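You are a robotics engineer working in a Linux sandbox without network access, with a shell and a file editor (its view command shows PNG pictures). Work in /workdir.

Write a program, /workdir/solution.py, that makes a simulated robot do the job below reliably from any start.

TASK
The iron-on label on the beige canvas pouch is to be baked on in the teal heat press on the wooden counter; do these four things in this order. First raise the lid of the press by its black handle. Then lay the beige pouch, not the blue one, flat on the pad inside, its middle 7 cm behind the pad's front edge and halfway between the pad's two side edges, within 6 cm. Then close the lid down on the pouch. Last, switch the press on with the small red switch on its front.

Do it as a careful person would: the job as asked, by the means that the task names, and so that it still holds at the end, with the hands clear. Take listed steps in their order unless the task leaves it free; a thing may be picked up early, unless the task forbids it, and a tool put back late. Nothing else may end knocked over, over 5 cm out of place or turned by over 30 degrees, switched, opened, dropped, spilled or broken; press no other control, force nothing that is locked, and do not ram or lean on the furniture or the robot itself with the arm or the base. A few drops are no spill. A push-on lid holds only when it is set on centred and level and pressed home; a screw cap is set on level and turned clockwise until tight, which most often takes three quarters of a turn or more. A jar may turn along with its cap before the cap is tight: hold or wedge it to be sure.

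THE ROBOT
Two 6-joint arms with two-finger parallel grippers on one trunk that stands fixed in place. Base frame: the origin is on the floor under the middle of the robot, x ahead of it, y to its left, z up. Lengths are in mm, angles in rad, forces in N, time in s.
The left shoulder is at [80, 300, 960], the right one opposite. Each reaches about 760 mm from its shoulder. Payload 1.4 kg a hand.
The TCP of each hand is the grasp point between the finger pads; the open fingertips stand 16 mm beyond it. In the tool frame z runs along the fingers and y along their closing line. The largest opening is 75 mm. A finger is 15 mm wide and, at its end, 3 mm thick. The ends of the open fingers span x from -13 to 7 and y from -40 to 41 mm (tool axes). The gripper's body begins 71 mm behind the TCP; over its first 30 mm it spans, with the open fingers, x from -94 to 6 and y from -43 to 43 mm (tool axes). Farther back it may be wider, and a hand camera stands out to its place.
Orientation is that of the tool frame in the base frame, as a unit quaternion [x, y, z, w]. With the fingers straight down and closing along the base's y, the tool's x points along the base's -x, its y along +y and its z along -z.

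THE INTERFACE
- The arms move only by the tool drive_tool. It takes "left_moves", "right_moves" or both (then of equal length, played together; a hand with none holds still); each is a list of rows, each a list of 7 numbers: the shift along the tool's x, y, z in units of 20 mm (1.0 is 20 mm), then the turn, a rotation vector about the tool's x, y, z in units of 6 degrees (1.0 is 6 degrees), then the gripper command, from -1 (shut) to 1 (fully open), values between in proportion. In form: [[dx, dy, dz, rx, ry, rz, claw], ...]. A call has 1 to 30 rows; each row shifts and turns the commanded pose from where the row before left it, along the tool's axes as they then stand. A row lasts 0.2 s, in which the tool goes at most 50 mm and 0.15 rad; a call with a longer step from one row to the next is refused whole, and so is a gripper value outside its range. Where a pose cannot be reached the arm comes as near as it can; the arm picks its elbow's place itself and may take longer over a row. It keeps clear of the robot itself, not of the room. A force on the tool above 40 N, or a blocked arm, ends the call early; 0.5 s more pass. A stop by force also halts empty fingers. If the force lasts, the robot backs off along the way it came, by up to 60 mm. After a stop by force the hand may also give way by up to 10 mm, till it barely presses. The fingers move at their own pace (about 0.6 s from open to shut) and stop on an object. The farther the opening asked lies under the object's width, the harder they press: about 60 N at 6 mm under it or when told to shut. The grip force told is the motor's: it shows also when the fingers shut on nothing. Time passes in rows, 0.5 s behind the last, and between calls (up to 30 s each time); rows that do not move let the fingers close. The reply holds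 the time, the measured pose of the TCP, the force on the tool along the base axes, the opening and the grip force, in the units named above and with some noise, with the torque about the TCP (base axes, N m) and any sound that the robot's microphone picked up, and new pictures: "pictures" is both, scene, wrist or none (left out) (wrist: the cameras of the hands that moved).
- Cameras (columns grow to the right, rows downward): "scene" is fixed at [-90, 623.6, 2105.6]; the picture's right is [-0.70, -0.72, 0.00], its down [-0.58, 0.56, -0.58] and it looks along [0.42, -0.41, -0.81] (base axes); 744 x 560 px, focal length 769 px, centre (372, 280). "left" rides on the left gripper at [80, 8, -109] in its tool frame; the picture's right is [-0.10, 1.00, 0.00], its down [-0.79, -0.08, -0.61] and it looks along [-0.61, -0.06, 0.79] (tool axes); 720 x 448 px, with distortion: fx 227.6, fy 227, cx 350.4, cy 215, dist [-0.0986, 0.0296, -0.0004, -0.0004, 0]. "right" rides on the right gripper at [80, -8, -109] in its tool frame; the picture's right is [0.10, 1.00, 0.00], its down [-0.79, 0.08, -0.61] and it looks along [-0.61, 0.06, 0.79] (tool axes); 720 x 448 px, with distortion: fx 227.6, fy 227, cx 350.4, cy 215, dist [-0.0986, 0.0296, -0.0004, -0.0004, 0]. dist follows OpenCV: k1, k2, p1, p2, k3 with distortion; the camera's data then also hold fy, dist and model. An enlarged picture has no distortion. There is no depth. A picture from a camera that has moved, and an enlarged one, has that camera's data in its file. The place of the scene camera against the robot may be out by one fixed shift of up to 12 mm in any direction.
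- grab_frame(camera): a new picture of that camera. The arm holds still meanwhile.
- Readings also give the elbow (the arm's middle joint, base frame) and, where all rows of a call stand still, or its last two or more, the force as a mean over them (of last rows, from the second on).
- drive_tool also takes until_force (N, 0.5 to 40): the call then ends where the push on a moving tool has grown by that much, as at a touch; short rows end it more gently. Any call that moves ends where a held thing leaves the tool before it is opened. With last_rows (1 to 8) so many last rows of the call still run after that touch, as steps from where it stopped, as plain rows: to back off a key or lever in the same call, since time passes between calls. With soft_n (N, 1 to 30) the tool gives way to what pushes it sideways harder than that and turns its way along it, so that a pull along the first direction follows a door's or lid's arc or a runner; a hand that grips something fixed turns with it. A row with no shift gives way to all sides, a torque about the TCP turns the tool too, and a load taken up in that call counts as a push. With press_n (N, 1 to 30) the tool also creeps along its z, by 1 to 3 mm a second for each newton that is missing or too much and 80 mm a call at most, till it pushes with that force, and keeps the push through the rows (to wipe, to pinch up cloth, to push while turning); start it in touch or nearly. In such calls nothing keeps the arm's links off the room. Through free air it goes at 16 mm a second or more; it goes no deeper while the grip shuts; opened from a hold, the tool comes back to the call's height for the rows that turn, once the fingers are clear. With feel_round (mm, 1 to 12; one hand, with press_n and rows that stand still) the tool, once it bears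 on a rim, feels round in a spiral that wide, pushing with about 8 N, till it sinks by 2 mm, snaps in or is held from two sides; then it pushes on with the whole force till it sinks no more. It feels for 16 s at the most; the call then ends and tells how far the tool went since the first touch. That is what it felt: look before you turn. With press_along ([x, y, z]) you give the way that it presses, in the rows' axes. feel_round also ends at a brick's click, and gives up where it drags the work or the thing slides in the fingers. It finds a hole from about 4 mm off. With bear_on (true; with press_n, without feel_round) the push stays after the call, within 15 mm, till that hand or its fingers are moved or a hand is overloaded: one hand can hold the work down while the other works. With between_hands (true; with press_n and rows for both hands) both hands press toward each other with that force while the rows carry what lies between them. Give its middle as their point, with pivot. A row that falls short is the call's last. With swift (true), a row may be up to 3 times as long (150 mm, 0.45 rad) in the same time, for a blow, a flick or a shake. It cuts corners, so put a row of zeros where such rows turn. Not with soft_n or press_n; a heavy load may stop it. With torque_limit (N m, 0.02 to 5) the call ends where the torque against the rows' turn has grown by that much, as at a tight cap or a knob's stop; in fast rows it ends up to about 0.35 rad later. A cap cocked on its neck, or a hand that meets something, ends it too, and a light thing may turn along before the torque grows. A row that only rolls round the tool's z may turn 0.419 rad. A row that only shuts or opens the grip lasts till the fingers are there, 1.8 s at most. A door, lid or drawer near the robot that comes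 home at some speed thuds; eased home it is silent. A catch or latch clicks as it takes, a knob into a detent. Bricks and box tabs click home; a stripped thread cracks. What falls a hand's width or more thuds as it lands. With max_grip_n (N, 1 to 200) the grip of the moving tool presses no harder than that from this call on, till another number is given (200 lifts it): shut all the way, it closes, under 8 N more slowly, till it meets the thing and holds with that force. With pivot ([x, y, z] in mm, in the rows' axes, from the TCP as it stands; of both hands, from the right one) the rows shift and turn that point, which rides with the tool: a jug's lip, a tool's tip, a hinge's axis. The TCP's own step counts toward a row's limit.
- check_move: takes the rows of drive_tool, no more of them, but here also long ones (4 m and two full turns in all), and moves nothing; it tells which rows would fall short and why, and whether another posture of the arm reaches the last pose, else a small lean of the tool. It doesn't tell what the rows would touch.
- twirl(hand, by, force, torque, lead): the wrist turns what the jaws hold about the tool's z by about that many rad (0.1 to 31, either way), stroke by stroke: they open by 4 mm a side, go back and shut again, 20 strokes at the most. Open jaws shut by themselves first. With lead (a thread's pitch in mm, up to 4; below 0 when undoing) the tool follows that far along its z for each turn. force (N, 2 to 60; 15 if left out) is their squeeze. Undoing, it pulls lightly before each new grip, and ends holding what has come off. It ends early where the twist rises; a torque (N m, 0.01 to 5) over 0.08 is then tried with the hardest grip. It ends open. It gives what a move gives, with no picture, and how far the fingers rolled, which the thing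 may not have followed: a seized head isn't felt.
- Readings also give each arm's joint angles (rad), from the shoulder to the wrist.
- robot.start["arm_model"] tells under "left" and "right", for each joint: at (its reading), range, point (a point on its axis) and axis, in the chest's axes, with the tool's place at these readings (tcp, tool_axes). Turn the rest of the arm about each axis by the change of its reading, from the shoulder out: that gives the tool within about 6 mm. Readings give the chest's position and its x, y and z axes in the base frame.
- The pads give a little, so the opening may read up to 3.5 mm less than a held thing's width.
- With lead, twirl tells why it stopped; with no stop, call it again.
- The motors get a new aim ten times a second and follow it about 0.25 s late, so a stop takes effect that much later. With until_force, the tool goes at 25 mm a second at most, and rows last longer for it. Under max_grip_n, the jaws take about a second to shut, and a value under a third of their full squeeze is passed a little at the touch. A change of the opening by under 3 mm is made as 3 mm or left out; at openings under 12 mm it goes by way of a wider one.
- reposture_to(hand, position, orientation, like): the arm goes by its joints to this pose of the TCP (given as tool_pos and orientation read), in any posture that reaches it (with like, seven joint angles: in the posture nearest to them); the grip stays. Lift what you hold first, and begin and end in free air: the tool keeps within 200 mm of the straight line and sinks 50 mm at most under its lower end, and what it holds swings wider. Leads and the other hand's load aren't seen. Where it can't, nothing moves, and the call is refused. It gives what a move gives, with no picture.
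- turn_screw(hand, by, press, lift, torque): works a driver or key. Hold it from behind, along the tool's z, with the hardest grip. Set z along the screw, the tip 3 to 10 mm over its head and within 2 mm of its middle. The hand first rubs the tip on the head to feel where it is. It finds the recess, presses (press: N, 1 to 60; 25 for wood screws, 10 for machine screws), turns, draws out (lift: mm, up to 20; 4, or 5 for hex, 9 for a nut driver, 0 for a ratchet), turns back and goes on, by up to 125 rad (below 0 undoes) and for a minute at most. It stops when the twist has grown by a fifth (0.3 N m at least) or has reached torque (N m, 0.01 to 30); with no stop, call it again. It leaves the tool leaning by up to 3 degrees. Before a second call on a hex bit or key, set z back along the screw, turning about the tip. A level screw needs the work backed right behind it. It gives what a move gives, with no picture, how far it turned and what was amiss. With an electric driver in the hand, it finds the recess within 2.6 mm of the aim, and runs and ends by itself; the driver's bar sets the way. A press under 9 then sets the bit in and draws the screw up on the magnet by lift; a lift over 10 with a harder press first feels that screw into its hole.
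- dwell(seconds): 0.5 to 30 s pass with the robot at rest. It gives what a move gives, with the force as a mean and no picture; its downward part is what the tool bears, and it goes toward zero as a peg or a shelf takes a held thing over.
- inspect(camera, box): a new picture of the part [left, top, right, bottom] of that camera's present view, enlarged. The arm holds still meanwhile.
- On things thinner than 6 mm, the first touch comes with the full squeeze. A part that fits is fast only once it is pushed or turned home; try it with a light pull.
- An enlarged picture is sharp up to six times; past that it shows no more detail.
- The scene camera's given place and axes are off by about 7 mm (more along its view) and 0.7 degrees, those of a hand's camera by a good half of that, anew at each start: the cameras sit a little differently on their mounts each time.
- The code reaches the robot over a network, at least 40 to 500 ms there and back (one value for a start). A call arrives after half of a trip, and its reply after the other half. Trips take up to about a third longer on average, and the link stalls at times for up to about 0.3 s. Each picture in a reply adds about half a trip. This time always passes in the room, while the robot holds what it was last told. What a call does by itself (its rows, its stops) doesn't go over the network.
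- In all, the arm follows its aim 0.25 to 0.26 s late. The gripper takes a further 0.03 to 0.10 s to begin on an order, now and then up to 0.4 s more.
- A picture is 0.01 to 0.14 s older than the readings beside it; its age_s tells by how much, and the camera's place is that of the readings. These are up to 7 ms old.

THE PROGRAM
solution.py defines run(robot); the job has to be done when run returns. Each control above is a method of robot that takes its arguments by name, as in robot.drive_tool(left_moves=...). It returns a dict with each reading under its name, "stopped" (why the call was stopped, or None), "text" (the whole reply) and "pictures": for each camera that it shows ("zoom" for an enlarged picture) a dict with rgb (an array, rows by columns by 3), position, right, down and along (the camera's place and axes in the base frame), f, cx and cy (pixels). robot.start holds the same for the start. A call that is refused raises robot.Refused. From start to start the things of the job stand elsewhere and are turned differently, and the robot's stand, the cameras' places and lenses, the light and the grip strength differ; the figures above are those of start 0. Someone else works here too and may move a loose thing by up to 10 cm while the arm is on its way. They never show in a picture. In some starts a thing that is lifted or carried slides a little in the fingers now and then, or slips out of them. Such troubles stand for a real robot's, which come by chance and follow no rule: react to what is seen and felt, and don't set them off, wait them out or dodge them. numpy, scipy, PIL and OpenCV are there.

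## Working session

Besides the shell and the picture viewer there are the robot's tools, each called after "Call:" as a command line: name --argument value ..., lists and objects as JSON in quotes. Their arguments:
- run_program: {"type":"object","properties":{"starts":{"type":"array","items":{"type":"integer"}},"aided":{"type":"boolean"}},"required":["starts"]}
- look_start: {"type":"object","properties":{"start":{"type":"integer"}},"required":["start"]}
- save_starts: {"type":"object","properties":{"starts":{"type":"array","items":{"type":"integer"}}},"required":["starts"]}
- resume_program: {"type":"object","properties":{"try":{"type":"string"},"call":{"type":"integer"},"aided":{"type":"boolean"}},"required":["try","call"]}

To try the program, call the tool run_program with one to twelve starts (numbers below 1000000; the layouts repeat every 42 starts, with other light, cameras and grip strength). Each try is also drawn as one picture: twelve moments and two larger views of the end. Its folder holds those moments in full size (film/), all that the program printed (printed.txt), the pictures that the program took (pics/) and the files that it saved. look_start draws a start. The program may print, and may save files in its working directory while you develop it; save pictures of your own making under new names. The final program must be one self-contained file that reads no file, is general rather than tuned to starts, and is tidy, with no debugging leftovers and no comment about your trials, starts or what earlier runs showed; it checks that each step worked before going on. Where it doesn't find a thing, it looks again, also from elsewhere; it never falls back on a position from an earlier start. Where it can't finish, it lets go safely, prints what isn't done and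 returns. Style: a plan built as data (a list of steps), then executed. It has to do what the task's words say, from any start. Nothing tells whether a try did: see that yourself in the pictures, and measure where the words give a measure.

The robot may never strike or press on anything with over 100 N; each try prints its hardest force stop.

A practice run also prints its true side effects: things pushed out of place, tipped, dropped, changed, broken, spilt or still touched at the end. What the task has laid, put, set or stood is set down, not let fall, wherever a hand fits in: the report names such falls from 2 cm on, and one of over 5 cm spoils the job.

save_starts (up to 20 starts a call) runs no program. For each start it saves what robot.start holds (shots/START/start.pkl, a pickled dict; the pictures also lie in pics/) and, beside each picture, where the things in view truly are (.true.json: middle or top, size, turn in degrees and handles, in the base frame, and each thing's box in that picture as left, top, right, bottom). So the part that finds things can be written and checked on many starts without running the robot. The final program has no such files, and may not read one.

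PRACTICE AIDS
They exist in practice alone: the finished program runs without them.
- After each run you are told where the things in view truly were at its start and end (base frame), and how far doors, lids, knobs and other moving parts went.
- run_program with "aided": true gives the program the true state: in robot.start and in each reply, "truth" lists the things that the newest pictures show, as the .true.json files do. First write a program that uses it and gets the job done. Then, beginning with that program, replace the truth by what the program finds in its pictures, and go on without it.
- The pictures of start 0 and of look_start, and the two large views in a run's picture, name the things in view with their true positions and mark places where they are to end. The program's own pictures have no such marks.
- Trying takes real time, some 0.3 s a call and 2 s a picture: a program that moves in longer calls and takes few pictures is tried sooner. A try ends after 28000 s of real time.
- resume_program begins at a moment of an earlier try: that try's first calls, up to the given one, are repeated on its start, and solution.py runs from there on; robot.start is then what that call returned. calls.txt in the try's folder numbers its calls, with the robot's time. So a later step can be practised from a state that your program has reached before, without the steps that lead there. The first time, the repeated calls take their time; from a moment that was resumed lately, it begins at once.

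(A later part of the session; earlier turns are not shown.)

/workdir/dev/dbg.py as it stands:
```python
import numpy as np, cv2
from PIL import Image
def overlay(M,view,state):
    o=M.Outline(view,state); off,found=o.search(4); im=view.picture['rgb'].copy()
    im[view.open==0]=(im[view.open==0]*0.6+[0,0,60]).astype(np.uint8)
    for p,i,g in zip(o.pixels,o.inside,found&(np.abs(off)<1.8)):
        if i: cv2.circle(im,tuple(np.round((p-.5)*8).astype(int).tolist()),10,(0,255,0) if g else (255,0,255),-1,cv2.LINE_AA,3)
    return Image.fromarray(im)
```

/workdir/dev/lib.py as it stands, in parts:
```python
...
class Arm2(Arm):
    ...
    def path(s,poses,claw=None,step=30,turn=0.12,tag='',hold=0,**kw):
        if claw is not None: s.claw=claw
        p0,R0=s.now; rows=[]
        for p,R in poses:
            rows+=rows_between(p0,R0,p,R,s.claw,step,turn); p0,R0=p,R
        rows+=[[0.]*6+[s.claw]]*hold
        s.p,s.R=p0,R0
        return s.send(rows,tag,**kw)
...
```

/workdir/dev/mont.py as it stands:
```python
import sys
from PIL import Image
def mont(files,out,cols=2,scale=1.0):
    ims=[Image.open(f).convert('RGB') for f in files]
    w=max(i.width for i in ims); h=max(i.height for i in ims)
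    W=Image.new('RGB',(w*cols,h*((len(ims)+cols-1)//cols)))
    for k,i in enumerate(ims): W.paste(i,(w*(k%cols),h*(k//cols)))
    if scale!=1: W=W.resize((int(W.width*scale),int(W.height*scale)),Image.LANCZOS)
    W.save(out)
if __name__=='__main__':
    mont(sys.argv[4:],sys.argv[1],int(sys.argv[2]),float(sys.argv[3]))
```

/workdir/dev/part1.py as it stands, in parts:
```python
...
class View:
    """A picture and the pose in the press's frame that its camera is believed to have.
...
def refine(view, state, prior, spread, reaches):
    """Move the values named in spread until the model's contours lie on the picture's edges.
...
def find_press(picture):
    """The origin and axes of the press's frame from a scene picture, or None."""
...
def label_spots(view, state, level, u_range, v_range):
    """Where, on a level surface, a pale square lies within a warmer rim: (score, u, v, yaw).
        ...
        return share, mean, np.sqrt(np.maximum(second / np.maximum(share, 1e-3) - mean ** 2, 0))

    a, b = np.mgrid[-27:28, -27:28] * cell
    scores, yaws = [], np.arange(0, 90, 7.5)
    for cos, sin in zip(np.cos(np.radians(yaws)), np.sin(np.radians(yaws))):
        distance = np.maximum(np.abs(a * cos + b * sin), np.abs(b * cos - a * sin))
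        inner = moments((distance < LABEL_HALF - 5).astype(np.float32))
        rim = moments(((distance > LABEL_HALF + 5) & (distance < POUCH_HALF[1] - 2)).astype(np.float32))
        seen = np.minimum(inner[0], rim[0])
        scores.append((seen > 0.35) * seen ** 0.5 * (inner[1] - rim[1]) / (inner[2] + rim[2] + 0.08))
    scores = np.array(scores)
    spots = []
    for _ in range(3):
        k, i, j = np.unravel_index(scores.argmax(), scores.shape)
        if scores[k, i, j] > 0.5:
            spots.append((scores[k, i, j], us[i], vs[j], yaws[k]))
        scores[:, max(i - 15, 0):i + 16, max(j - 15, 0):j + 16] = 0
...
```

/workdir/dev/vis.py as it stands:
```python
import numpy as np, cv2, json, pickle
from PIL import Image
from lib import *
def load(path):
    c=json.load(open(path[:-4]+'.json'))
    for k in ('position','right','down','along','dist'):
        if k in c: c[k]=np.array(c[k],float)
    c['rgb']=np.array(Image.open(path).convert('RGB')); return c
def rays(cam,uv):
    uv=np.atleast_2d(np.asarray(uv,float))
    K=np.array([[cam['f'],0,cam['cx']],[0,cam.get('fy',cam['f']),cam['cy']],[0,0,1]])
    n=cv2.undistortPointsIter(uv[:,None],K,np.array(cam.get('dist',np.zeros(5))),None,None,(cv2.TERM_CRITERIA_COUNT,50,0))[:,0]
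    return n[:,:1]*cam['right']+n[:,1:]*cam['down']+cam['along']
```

```bash
cd /workdir/dev; sed -i 's/seen = np.minimum(inner\[0\], rim\[0\])/seen = np.minimum(inner[0], rim[0]).clip(0)/' part1.py; OMP_NUM_THREADS=1 python t5.py 2>&1 | tail -50
```

```text
0 dO [16.2 13.2  0.9] yaw -0.9 n 237 369 edge -70.5 pouch (array([-0.2,  3.7,  0. ]), np.float64(0.0), 40, 53) t 1.3 1.8
1 dO [  0.6 -11.8   2.2] yaw -0.8 n 277 386 edge -70.2 pouch (array([0.1, 2.1, 0. ]), np.float64(0.3), 40, 62) t 1.3 1.8
2 dO [-11.2   9.3  11.7] yaw -0.0 n 274 326 edge -70.2 pouch (array([-0.8,  0.9,  0. ]), np.float64(-0.0), 40, 36) t 1.1 1.7
3 dO [  5.5 -12.5  -2.1] yaw -0.6 n 297 369 edge -70.2 pouch (array([-0.8,  0.6,  0. ]), np.float64(0.0), 40, 62) t 0.9 1.4
4 dO [-23.4   1.7   8.3] yaw 0.7 n 262 349 edge -70.1 pouch (array([-0.3,  0.7,  0. ]), np.float64(0.3), 40, 42) t 1.1 1.6
5 dO [5.9 7.2 8.9] yaw -0.3 n 261 372 edge -70.3 pouch (array([0.2, 1.4, 0. ]), np.float64(-0.4), 40, 67) t 0.9 1.4
6 dO [16.3  9.8 11.4] yaw -0.8 n 268 329 edge -70.1 pouch (array([-0.4,  0.7,  0. ]), np.float64(0.9), 40, 51) t 1.1 1.6
7 dO [ -4.4  -9.3 -12.6] yaw 0.0 n 256 314 edge -70.2 pouch None t 1.1 1.8
8 dO [-10.4  -4.8   7.9] yaw 0.1 n 298 388 edge -70.0 pouch (array([-1.3,  1.2,  0. ]), np.float64(-0.7), 29, 42) t 1.3 1.8
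9 dO [6.5 0.9 4.9] yaw 0.2 n 288 366 edge -70.1 pouch (array([ 0.7, -0. ,  0. ]), np.float64(0.5), 37, 51) t 1.0 1.5
10 dO [-17.1   5.5   9.1] yaw 0.1 n 262 349 edge -70.0 pouch (array([-0.2,  0.1,  0. ]), np.float64(-0.2), 37, 39) t 0.9 1.4
11 dO [11.2 -0.6 -6.2] yaw -0.4 n 265 371 edge -70.4 pouch (array([0.4, 1.7, 0. ]), np.float64(-0.4), 40, 59) t 0.9 1.4
12 dO [19.5  5.6  5.4] yaw -0.3 n 293 382 edge -70.0 pouch (array([-0.1,  0.5,  0. ]), np.float64(-0.2), 35, 46) t 0.7 1.2
13 dO [  0.3  -8.8 -25.2] yaw -0.9 n 297 386 edge -70.0 pouch (array([0.3, 0.8, 0. ]), np.float64(0.6), 40, 64) t 0.9 1.4
14 dO [10.9 -6.2  0.6] yaw -0.3 n 304 368 edge -70.0 pouch (array([0.7, 0.7, 0. ]), np.float64(-0.3), 40, 55) t 0.9 1.3
15 dO [  7.5 -13.   -7.7] yaw -0.8 n 216 391 edge -70.1 pouch (array([0.2, 5.1, 0. ]), np.float64(1.3), 40, 45) t 1.1 1.6
16 dO [15.2  9.3  8.3] yaw -0.9 n 288 386 edge -69.8 pouch (array([0.2, 0.7, 0. ]), np.float64(-0.0), 40, 63) t 0.7 1.1
17 dO [12.2 11.7 14.7] yaw -0.8 n 262 370 edge -70.2 pouch (array([-0.1,  2.8,  0. ]), np.float64(-0.1), 40, 57) t 0.9 1.3
18 dO [-4.7 -5.1  5.3] yaw 0.7 n 264 361 edge -70.1 pouch (array([-0. ,  1.5,  0. ]), np.float64(-0.2), 40, 51) t 1.0 1.5
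19 dO [5.7 5.5 9.3] yaw -0.5 n 277 383 edge -70.1 pouch (array([-0.9,  1.2,  0. ]), np.float64(0.2), 25, 48) t 0.8 1.3
20 dO [ 2.6 -1.4  2. ] yaw -0.2 n 306 368 edge -70.2 pouch (array([ 0.1, -0. ,  0. ]), np.float64(-0.3), 32, 47) t 0.8 1.3
21 dO [ 9.5 10.2  4.5] yaw 0.5 n 280 320 edge -70.1 pouch (array([-0.7,  4.2,  0. ]), np.float64(1.4), 24, 35) t 1.0 1.5
22 dO [-11.6   7.8   9.7] yaw -0.4 n 288 371 edge -70.0 pouch (array([-1.6,  1.2,  0. ]), np.float64(-0.8), 24, 43) t 1.0 1.5
23 dO [-3.7 -4.2 -6.5] yaw -0.1 n 271 331 edge -70.2 pouch (array([-0.5,  1.1,  0. ]), np.float64(-0.3), 40, 37) t 1.0 1.5
24 dO [-5.7 -7.  -0.5] yaw -0.1 n 237 324 edge -69.9 pouch (array([-1.4,  1. ,  0. ]), np.float64(-0.6), 40, 34) t 1.1 1.6
25 dO [20.5 -3.5  4. ] yaw -1.0 n 265 357 edge -70.1 pouch (array([-0.3,  2. ,  0. ]), np.float64(0.1), 40, 49) t 1.0 1.5
26 dO [-0.2 -3.9  9.1] yaw 0.1 n 253 303 edge -69.9 pouch (array([-1.,  1.,  0.]), np.float64(-1.0), 31, 40) t 1.1 1.6
27 dO [-14.   -4.6  -5.5] yaw 0.3 n 261 371 edge -70.1 pouch (array([ 0.3, -0.4,  0. ]), np.float64(0.8), 40, 61) t 0.5 1.0
28 dO [-4.8  4.1  3.7] yaw -0.1 n 278 351 edge -70.2 pouch (array([-0.4,  0.7,  0. ]), np.float64(0.2), 40, 41) t 1.0 1.5
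29 dO [-9.5 -2.3 11.2] yaw 0.0 n 282 322 edge -70.2 pouch (array([-0.3,  0.9,  0. ]), np.float64(0.4), 40, 44) t 1.1 1.6
30 dO [-9.7 -8.2 -3.4] yaw -0.0 n 283 342 edge -70.1 pouch (array([-0.9,  0.5,  0. ]), np.float64(0.5), 40, 25) t 1.0 1.5
31 dO [ -0.1 -12.1   3.7] yaw 0.0 n 276 341 edge -70.2 pouch (array([-0.5,  0.7,  0. ]), np.float64(0.5), 40, 40) t 0.8 1.2
32 dO [-5.   3.7  0.3] yaw -0.2 n 277 320 edge -70.2 pouch (array([-0.5,  0.8,  0. ]), np.float64(-0.2), 40, 47) t 0.8 1.2
33 dO [ 3.  -2.7  5.3] yaw 0.0 n 306 381 edge -70.3 pouch (array([0.4, 2. , 0. ]), np.float64(0.8), 40, 66) t 0.8 1.3
34 dO [14.1 -2.   5.2] yaw 0.4 n 297 368 edge -70.0 pouch (array([0.7, 0.6, 0. ]), np.float64(0.8), 40, 54) t 0.7 1.1
35 dO [3.1 4.6 8.9] yaw -0.7 n 251 383 edge -70.2 pouch (array([-0.4,  4.8,  0. ]), np.float64(0.5), 40, 41) t 1.1 1.6
36 dO [ 5.1 -8.6 -3.9] yaw -0.1 n 281 325 edge -70.0 pouch (array([-0.2,  0.7,  0. ]), np.float64(0.0), 40, 38) t 0.9 1.4
37 dO [ -1.2   2.7 -10.9] yaw -0.4 n 229 376 edge -70.1 pouch (array([-0.4,  3.3,  0. ]), np.float64(0.4), 40, 46) t 1.1 1.6
38 dO [ 0.8 -6.7  3.8] yaw -0.4 n 272 339 edge -70.0 pouch (array([-0.9,  1. ,  0. ]), np.float64(-0.2), 33, 33) t 1.0 1.5
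39 dO [-1.3 -0.8  5.2] yaw -0.7 n 286 352 edge -70.0 pouch (array([-0.8,  0.9,  0. ]), np.float64(0.2), 40, 32) t 1.1 1.6
40 dO [-20.7   7.6 -10.9] yaw 0.4 n 255 325 edge -70.3 pouch (array([-0.8,  0.6,  0. ]), np.float64(0.1), 40, 34) t 1.0 1.5
41 dO [12.8 13.5  6.1] yaw -0.3 n 293 372 edge -69.8 pouch None t 1.1 1.6
42 dO [  0.5 -14.2   8.9] yaw -0.3 n 280 386 edge -70.1 pouch (array([0.3, 0.4, 0. ]), np.float64(0.5), 40, 55) t 0.6 1.1
50 dO [-0.3 -5.   1.1] yaw 0.1 n 293 380 edge -70.2 pouch (array([-0.3,  1.4,  0. ]), np.float64(-0.3), 25, 26) t 0.8 1.3
```

```bash
cd /workdir/dev; python mont.py /tmp/m.png 2 1.0 /tmp/s7.png /tmp/s41.png; cat > /tmp/d.py <<'E'
import sys; sys.path.insert(0,'/workdir/dev')
import part1 as M, pickle, json, numpy as np
for i in (7,41,30,50):
    s=pickle.load(open(f'/workdir/shots/{i}/start.pkl','rb'))
    o,F,eye,axes=M.find_press(s['pictures']['scene']); view=M.View(s['pictures']['scene'],eye,axes); st={'lid':0.,'switch':0.,'edge':-70.}
    print(i,M.label_spots(view,st,6,(-150,520),(-800,200)))
E
python /tmp/d.py
```

```text
7 [(np.float32(2.684717), np.float64(-2.0), np.float64(-288.0), np.float64(75.0)), (np.float32(0.7013196), np.float64(-114.0), np.float64(-156.0), np.float64(0.0)), (np.float32(0.5144137), np.float64(-110.0), np.float64(92.0), np.float64(0.0))]
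41 [(np.float32(3.0977566), np.float64(18.0), np.float64(-304.0), np.float64(30.0)), (np.float32(0.60699415), np.float64(-114.0), np.float64(-152.0), np.float64(0.0))]
30 [(np.float32(3.1466777), np.float64(50.0), np.float64(-292.0), np.float64(67.5)), (np.float32(0.72010356), np.float64(-114.0), np.float64(-176.0), np.float64(0.0)), (np.float32(0.5178509), np.float64(-114.0), np.float64(-40.0), np.float64(0.0))]
50 [(np.float32(1.0283303), np.float64(62.0), np.float64(-300.0), np.float64(37.5)), (np.float32(0.76729804), np.float64(442.0), np.float64(-672.0), np.float64(0.0)), (np.float32(0.7459949), np.float64(426.0), np.float64(-392.0), np.float64(0.0))]
```

View /tmp/m.png

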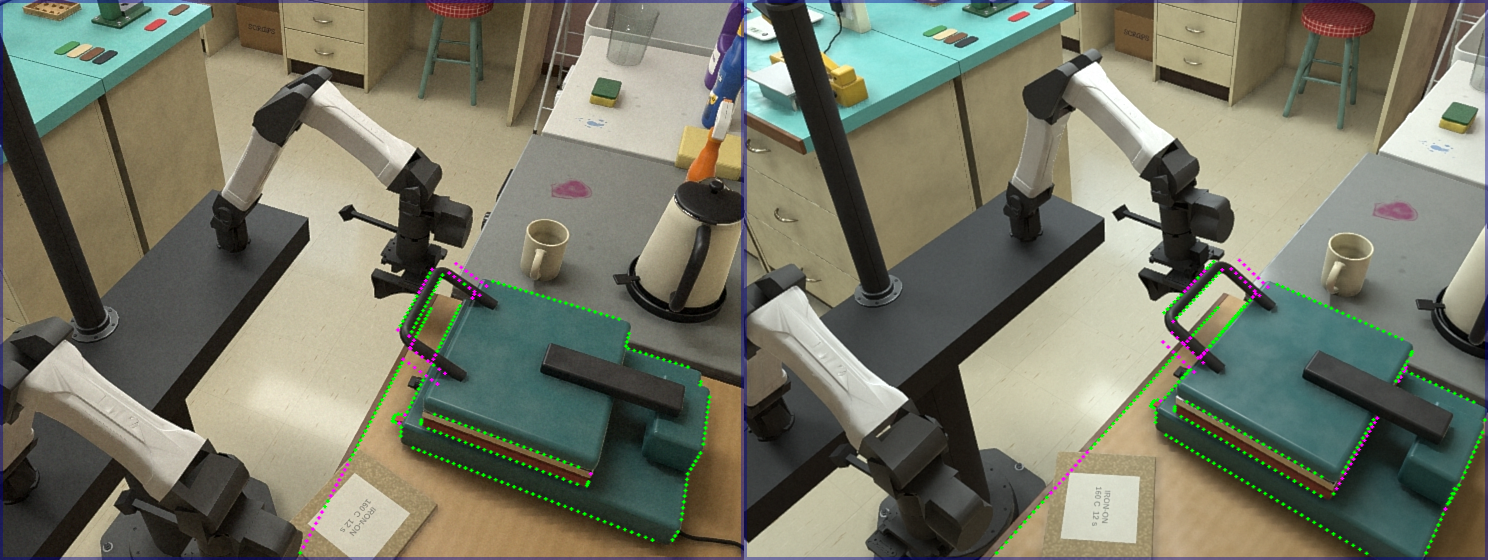

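```bash
cd /workdir/dev; cat > /tmp/d.py <<'E'
import sys; sys.path.insert(0,'/workdir/dev')
import part1 as M, pickle, json, numpy as np
from dbg import overlay
for i in (7,41):
    s=pickle.load(open(f'/workdir/shots/{i}/start.pkl','rb'))
    o,F,eye,axes=M.find_press(s['pictures']['scene']); view=M.View(s['pictures']['scene'],eye,axes); state={'lid':0.,'switch':0.,'edge':-70.}
    _,u,v,yaw=M.label_spots(view,state,6,(-150,520),(-800,200))[0]
    for q in (0,90):
        guess = {**state, **dict(zip(M.POUCH_KEYS, (u, v, 3, yaw + q)))}
        m=M.refine(view,guess,guess,{"pouch_u": 40, "pouch_v": 40, "pouch_yaw": 15},(12,9,7,5,4))
        print(i,q,m.state,[(int(m.good[m.names==n].sum()),int((m.names==n).sum())) for n in ('label','pouch')])
        overlay(M,view,m.state).crop((250,380,500,560)).save(f'/tmp/p{i}_{q}.png')
for i in range(0,43):
    d={}
    for c in ('left','right','scene'):
        for x in json.load(open(f'/workdir/shots/{i}/pics/000_{c}.true.json'))['things']: d[x['name']]=x
    if i in (0,7): print(d['heat press lid'])
    print(i,d['heat press lid'].get('size'),d['heat press lid'].get('handles'),d['canvas pouch'].get('size'))
E
OMP_NUM_THREADS=1 python /tmp/d.py; python mont.py /tmp/m.png 4 1.6 /tmp/p7_0.png /tmp/p7_90.png /tmp/p41_0.png /tmp/p41_90.png; python mont.py /tmp/m2.png 3 0.8 /tmp/s0.png /tmp/s1.png /tmp/s3.png /tmp/s8.png /tmp/s2.png /tmp/s4.png
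```

```text
7 0 {'pouch_u': np.float64(-3.4782184674239907), 'pouch_v': np.float64(-289.94770530236815), 'pouch_yaw': np.float64(75.77024301724009), 'lid': 0.0, 'switch': 0.0, 'edge': -70.0, 'pouch_w': 3} [(35, 35), (16, 50)]
7 90 {'pouch_u': np.float64(-3.1352679432222788), 'pouch_v': np.float64(-290.11873876354), 'pouch_yaw': np.float64(165.2035249440023), 'lid': 0.0, 'switch': 0.0, 'edge': -70.0, 'pouch_w': 3} [(35, 35), (0, 52)]
41 0 {'pouch_u': np.float64(17.466324232885217), 'pouch_v': np.float64(-305.72385309516125), 'pouch_yaw': np.float64(32.37242061515401), 'lid': 0.0, 'switch': 0.0, 'edge': -70.0, 'pouch_w': 3} [(40, 40), (0, 53)]
41 90 {'pouch_u': np.float64(17.446863357939613), 'pouch_v': np.float64(-305.73627656617936), 'pouch_yaw': np.float64(122.38160567867047), 'lid': 0.0, 'switch': 0.0, 'edge': -70.0, 'pouch_w': 3} [(40, 40), (1, 46)]
{'name': 'heat press lid', 'centre': [706.0, 200.0, 957.0], 'handles': [[520.0, 200.0, 1020.0]], 'moves': 'turns', 'axis': [0.0, 1.0, 0.0], 'pivot': [910.0, 200.0, 980.0], 'now': -0.0, 'shut_open': [0.0, 55.0], 'box': [126, 180, 330, 355]}
0 None [[520.0, 200.0, 1020.0]] [180.0, 150.0, 6.0]
1 None [[520.0, 250.0, 1020.0]] [180.0, 150.0, 6.0]
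2 None [[520.0, 200.0, 1020.0]] [180.0, 150.0, 6.0]
3 None [[520.0, 300.0, 1020.0]] [180.0, 150.0, 6.0]
4 None [[520.0, 200.0, 1020.0]] [180.0, 150.0, 6.0]
5 None [[520.0, 200.0, 1020.0]] [180.0, 150.0, 6.0]
6 None [[520.0, 200.0, 1020.0]] [180.0, 150.0, 6.0]
{'name': 'heat press lid', 'centre': [706.0, 150.0, 957.0], 'handles': [[520.0, 150.0, 1020.0]], 'moves': 'turns', 'axis': [0.0, 1.0, 0.0], 'pivot': [910.0, 150.0, 980.0], 'now': -0.0, 'shut_open': [0.0, 55.0], 'box': [399, 267, 685, 478]}
7 None [[520.0, 150.0, 1020.0]] [180.0, 150.0, 6.0]
8 None [[544.0, -191.0, 1020.0]] [180.0, 150.0, 6.0]
9 None [[520.0, 200.0, 1020.0]] [180.0, 150.0, 6.0]
10 None [[520.0, 150.0, 1020.0]] [180.0, 150.0, 6.0]
11 None [[520.0, 200.0, 1020.0]] [180.0, 150.0, 6.0]
12 None [[520.0, 200.0, 1020.0]] [180.0, 150.0, 6.0]
13 None [[520.0, 250.0, 1020.0]] [180.0, 150.0, 6.0]
14 None [[520.0, 200.0, 1020.0]] [180.0, 150.0, 6.0]
15 None [[520.0, 150.0, 1020.0]] [180.0, 150.0, 6.0]
16 None [[520.0, 200.0, 1020.0]] [180.0, 150.0, 6.0]
17 None [[520.0, 250.0, 1020.0]] [180.0, 150.0, 6.0]
18 None [[520.0, 200.0, 1020.0]] [180.0, 150.0, 6.0]
19 None [[520.0, 200.0, 1020.0]] [180.0, 150.0, 6.0]
20 None [[520.0, 200.0, 1020.0]] [180.0, 150.0, 6.0]
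21 None [[520.0, 200.0, 1020.0]] [180.0, 150.0, 6.0]
22 None [[544.0, -191.0, 1020.0]] [180.0, 150.0, 6.0]
23 None [[520.0, 200.0, 1020.0]] [180.0, 150.0, 6.0]
24 None [[544.0, -191.0, 1020.0]] [180.0, 150.0, 6.0]
25 None [[520.0, 150.0, 1020.0]] [180.0, 150.0, 6.0]
26 None [[544.0, -191.0, 1020.0]] [180.0, 150.0, 6.0]
27 None [[520.0, 250.0, 1020.0]] [180.0, 150.0, 6.0]
28 None [[520.0, 200.0, 1020.0]] [180.0, 150.0, 6.0]
29 None [[520.0, 200.0, 1020.0]] [180.0, 150.0, 6.0]
30 None [[520.0, 250.0, 1020.0]] [180.0, 150.0, 6.0]
31 None [[520.0, 250.0, 1020.0]] [180.0, 150.0, 6.0]
32 None [[520.0, 300.0, 1020.0]] [180.0, 150.0, 6.0]
33 None [[520.0, 300.0, 1020.0]] [180.0, 150.0, 6.0]
34 None [[520.0, 200.0, 1020.0]] [180.0, 150.0, 6.0]
35 None [[520.0, 200.0, 1020.0]] [180.0, 150.0, 6.0]
36 None [[520.0, 250.0, 1020.0]] [180.0, 150.0, 6.0]
37 None [[520.0, 150.0, 1020.0]] [180.0, 150.0, 6.0]
38 None [[520.0, 200.0, 1020.0]] [180.0, 150.0, 6.0]
39 None [[520.0, 200.0, 1020.0]] [180.0, 150.0, 6.0]
40 None [[520.0, 200.0, 1020.0]] [180.0, 150.0, 6.0]
41 None [[520.0, 200.0, 1020.0]] [180.0, 150.0, 6.0]
42 None [[520.0, 200.0, 1020.0]] [180.0, 150.0, 6.0]
```

View /tmp/m.png

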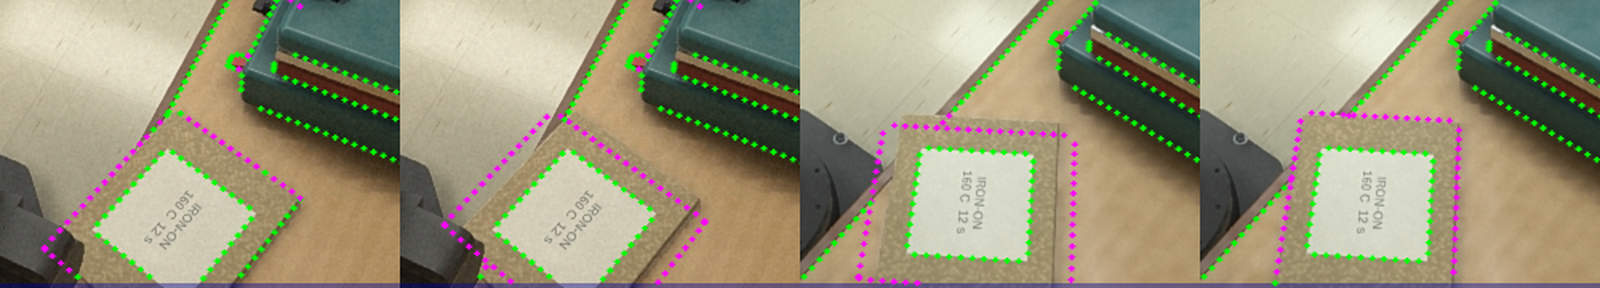

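View /tmp/m2.png

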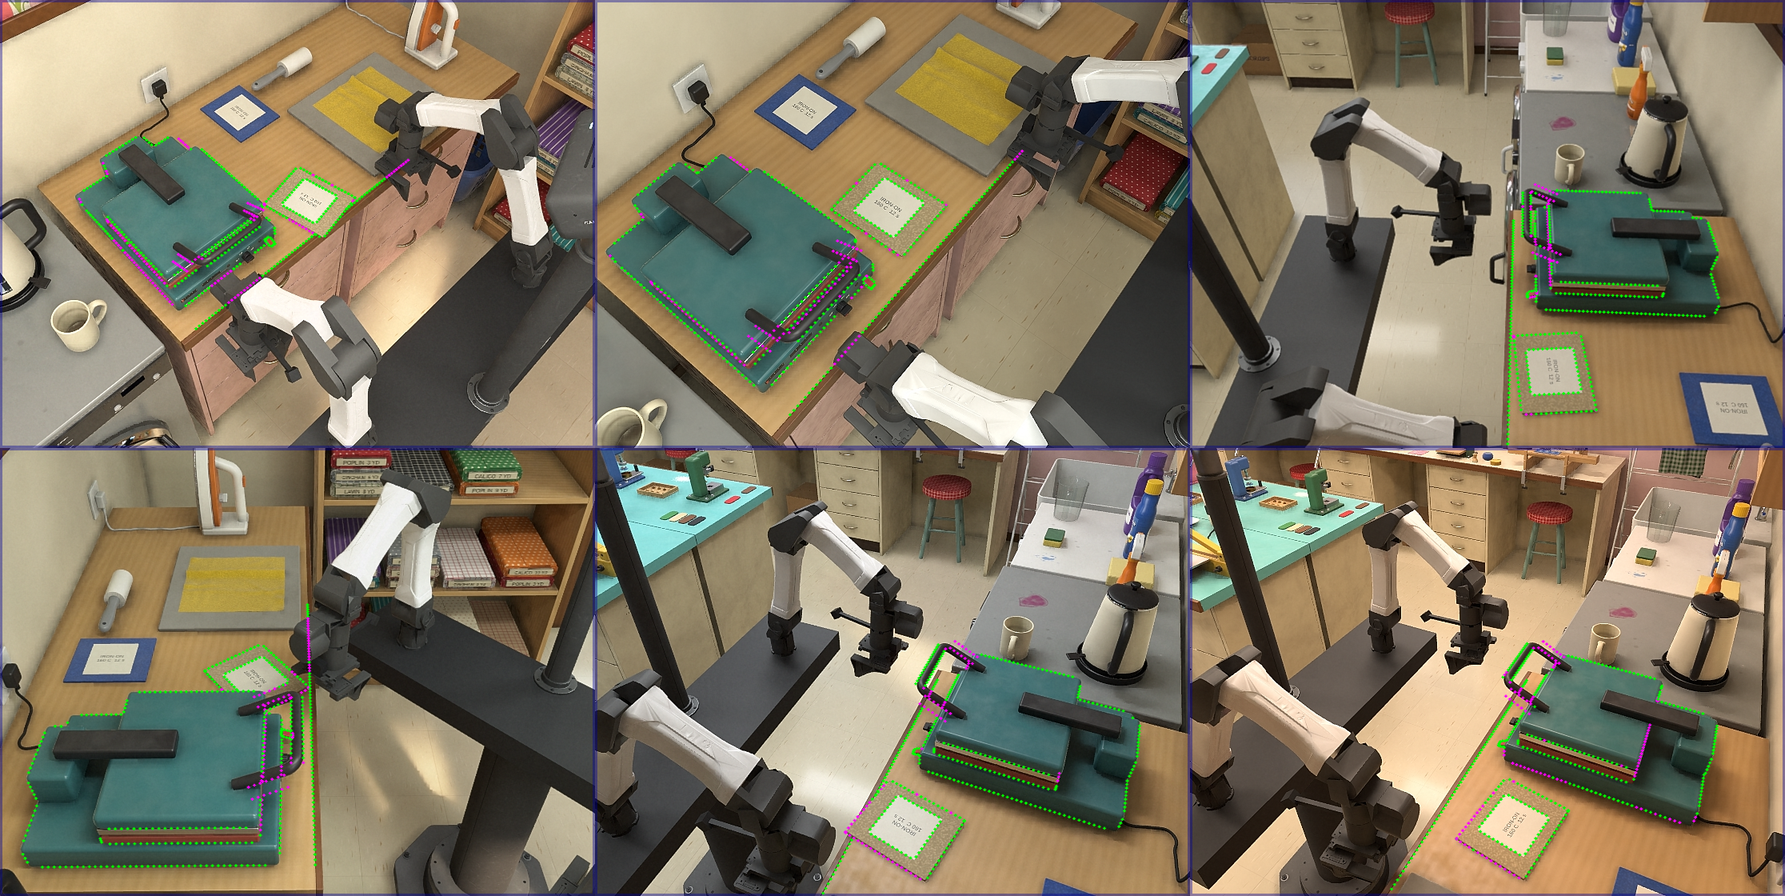

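```bash
cd /workdir; for r in 004_start0 005_start0 007_start0 008_start0; do echo $r; ls runs/$r/pics | grep png | tr '\n' ' '; echo; done; cat runs/005_start0/pics/$(ls runs/005_start0/pics | grep left.json | sed -n 2p); cat runs/005_start0/calls.txt | cut -c1-150 | head -50; cat dev/model.py | head -60
```

```text
004_start0
000_left.png 000_right.png 000_scene.png 001_zoom.png 010_left.png 011_left.png 012_left.png 012_scene.png 013_left.png 014_zoom.png 
005_start0
000_left.png 000_right.png 000_scene.png 001_left.png 001_scene.png 002_zoom.png 003_left.png 003_scene.png 004_left.png 004_scene.png 005_left.png 005_scene.png 006_left.png 006_scene.png 007_scene.png 008_scene.png 009_left.png 009_scene.png 010_left.png 010_scene.png 011_scene.png 012_scene.png 013_left.png 013_scene.png 014_scene.png 015_scene.png 016_scene.png 017_left.png 017_scene.png 020_left.png 020_scene.png 021_zoom.png 
007_start0
029_zoom.png 031_left.png 031_scene.png 032_left.png 032_scene.png 037_scene.png 038_left.png 038_scene.png 039_left.png 039_scene.png 042_left.png 042_scene.png 043_left.png 043_scene.png 045_left.png 045_scene.png 046_left.png 046_scene.png 047_left.png 047_scene.png 048_left.png 048_scene.png 049_left.png 049_scene.png 050_left.png 050_scene.png 051_left.png 051_scene.png 052_left.png 052_scene.png 053_left.png 053_scene.png 
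008_start0
000_left.png 000_right.png 000_scene.png 002_right.png 002_scene.png 003_right.png 003_scene.png 008_scene.png 009_right.png 009_scene.png 010_right.png 010_scene.png 012_right.png 012_scene.png 013_zoom.png 014_right.png 014_scene.png 015_zoom.png 017_right.png 017_scene.png 018_zoom.png 019_right.png 020_right.png 021_right.png 022_right.png 023_right.png 025_right.png 026_right.png 026_scene.png 027_zoom.png 
{"position": [351.2, 310.8, 1090.3], "right": [0.3428, -0.0926, 0.9348], "down": [-0.7086, -0.6789, 0.1925], "along": [0.6168, -0.7283, -0.2984], "f": 227.6, "cx": 350.4, "cy": 215.0, "fy": 227.0, "dist": [-0.0986, 0.0296, -0.0004, -0.0004, 0], "model": "radial", "age_s": 0.137}1 5.0 s drive_tool
2 5.2 s inspect
3 6.7 s drive_tool
4 11.4 s drive_tool
5 13.1 s drive_tool
6 15.8 s drive_tool
7 17.3 s drive_tool
8 20.7 s drive_tool
9 22.3 s drive_tool
10 24.8 s drive_tool
11 26.3 s drive_tool
12 29.1 s drive_tool
13 30.7 s drive_tool
14 32.3 s drive_tool
15 35.0 s drive_tool
16 36.8 s drive_tool
17 38.3 s drive_tool
18 44.0 s dwell
19 50.6 s drive_tool
20 50.9 s inspect
from vis import *
from scipy.ndimage import map_coordinates, gaussian_filter
from scipy.optimize import least_squares
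import itertools
D0=dict(pw=75,bh=55,br=8,pu0=30,pu1=280,pv=140,lu0=29,lu1=280,lv=140,lw0=94,lw1=125,lr=8,hu0=335,hu1=410,hv=60,hw=120,edge=-58,sv=7,sl=22,st=3,hbv=95,hr=10,hlu=50,hlw=120)
HINGE=np.array([360,0,130.])
def parts(D,lid=0,sw=0):
    I=np.eye(3); S=spin([0,1,0],np.radians(lid)); out=[]
    def box(name,col,u0,u1,v,w0,w1,r,R=I,about=HINGE,vc=0):
        c=np.array([(u0+u1)/2,vc,(w0+w1)/2]); out.append(dict(name=name,col=col,c=about+R@(c-about),R=R,h=np.array([(u1-u0)/2,v,(w1-w0)/2]),r=r))
    box('base','teal',0,410,150,0,D['bh'],D['br'])
    box('pad','red',D['pu0'],D['pu1'],D['pv'],D['bh'],D['pw'],1.5)
    box('platen','',D['pu0'],D['pu1'],D['pv'],81,D['lw0']+3,1,S)
    box('lid','teal',D['lu0'],D['lu1'],D['lv'],D['lw0'],D['lw1'],D['lr'],S)
    box('post','teal',D['hu0'],D['hu1'],D['hv'],D['bh']-8,D['hw'],D['lr'])
    box('arm','',150,370,30,120,140,3,S)
    box('bar','dark',-30-D['hr'],-30+D['hr'],D['hbv'],170-D['hr'],170+D['hr'],D['hr']-0.01,S)
    box('switch','red',-D['sl'],5,D['sv'],28-D['st'],28+D['st'],1.5,spin([0,1,0],np.radians(sw-20)),np.array([0,-120,28.]),-120)
    box('dial','',-20,0,14,18,46,3,vc=-50)
    return out
def hit(part,o,d,shrink=0):
    oo=(o-part['c'])@part['R']; dd=d@part['R']; dd=np.where(np.abs(dd)<1e-9,1e-9,dd); h=part['h']-shrink
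    a=(-h-oo)/dd; b=(h-oo)/dd; t0=np.minimum(a,b).max(1); t1=np.maximum(a,b).min(1)
    return np.where((t0<t1)&(t0>0),t0,np.inf)
def samples(ps,eye,gap=10):
    out=[]
    for k,p in enumerate(ps):
        if not p['col']: continue
        e=(eye-p['c'])@p['R']; hi=p['h']-p['r']
        for ax in range(3):
            if hi[ax]<2: continue
            a,b=(ax+1)%3,(ax+2)%3
            for sa,sb in itertools.product((-1,1),(-1,1)):
                if (sa*e[a]>p['h'][a])==(sb*e[b]>p['h'][b]): continue
                n=max(3,int(2*hi[ax]/gap))
                for t in (np.arange(n)+.5)/n*2-1:
                    s=np.zeros(3); s[ax]=t*0.95; s[a]=sa; s[b]=sb; out.append((k,ax,*s))
    return np.array(out)
def place(ps,S,eye):
    k=S[:,0].astype(int); ax=S[:,1].astype(int)
    R=np.array([p['R'] for p in ps])[k]; c=np.array([p['c'] for p in ps])[k]; r=np.array([p['r'] for p in ps])[k]; h=np.array([p['h'] for p in ps])[k]-r[:,None]
    P=c+np.einsum('nij,nj->ni',R,S[:,2:]*h); T=R[np.arange(len(k)),:,ax]
    N=np.cross(T,P-eye); N/=np.linalg.norm(N,axis=1)[:,None]
    out=np.einsum('nij,nj->ni',R,S[:,2:]*(np.arange(3)!=ax[:,None]))
    N*=np.sign((N*out).sum(1))[:,None]
    return P+N*r[:,None],T,N
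def visible(ps,S,eye):
    P,T,N=place(ps,S,eye); k=S[:,0].astype(int)
    t=np.array([hit(p,eye,P+N*0.3-eye,p['r']*0.2+1) for p in ps]); t[k,np.arange(len(k))]=np.inf
    first=t.argmin(0); tf=t.min(0); cols=np.array([p['col'] for p in ps])
    return (tf>1.0-3/np.linalg.norm(P-eye,axis=1))&~(np.isfinite(tf)&(cols[first]==cols[k]))
def maps(rgb):
    f=gaussian_filter(rgb.astype(np.float32),(0.7,0.7,0)); R,G,B=f.transpose(2,0,1); s=R+G+B+15
    return dict(teal=np.clip((G-R)/s/0.14+0.1,0,1)*np.clip(1-((B-G)/s-0.08)/0.05,0,1),red=np.clip(((R-2*G+B)/s-0.08)/0.12,0,1),dark=np.clip((330-s)/150,0,1)*np.clip(1.5-(f.max(2)-f.min(2))/s*10,0,1),
       trim=np.clip(-np.log(s)*1.5+10,0,2),f=f)
def moved(cam,x):
    c=dict(cam); R=Rot.from_rotvec(x[3:6]).as_matrix(); c['position']=cam['position']+x[:3]
    for k in ('right','down','along'): c[k]=R@cam[k]
    return c
def in_frame(cam,O,A):
```

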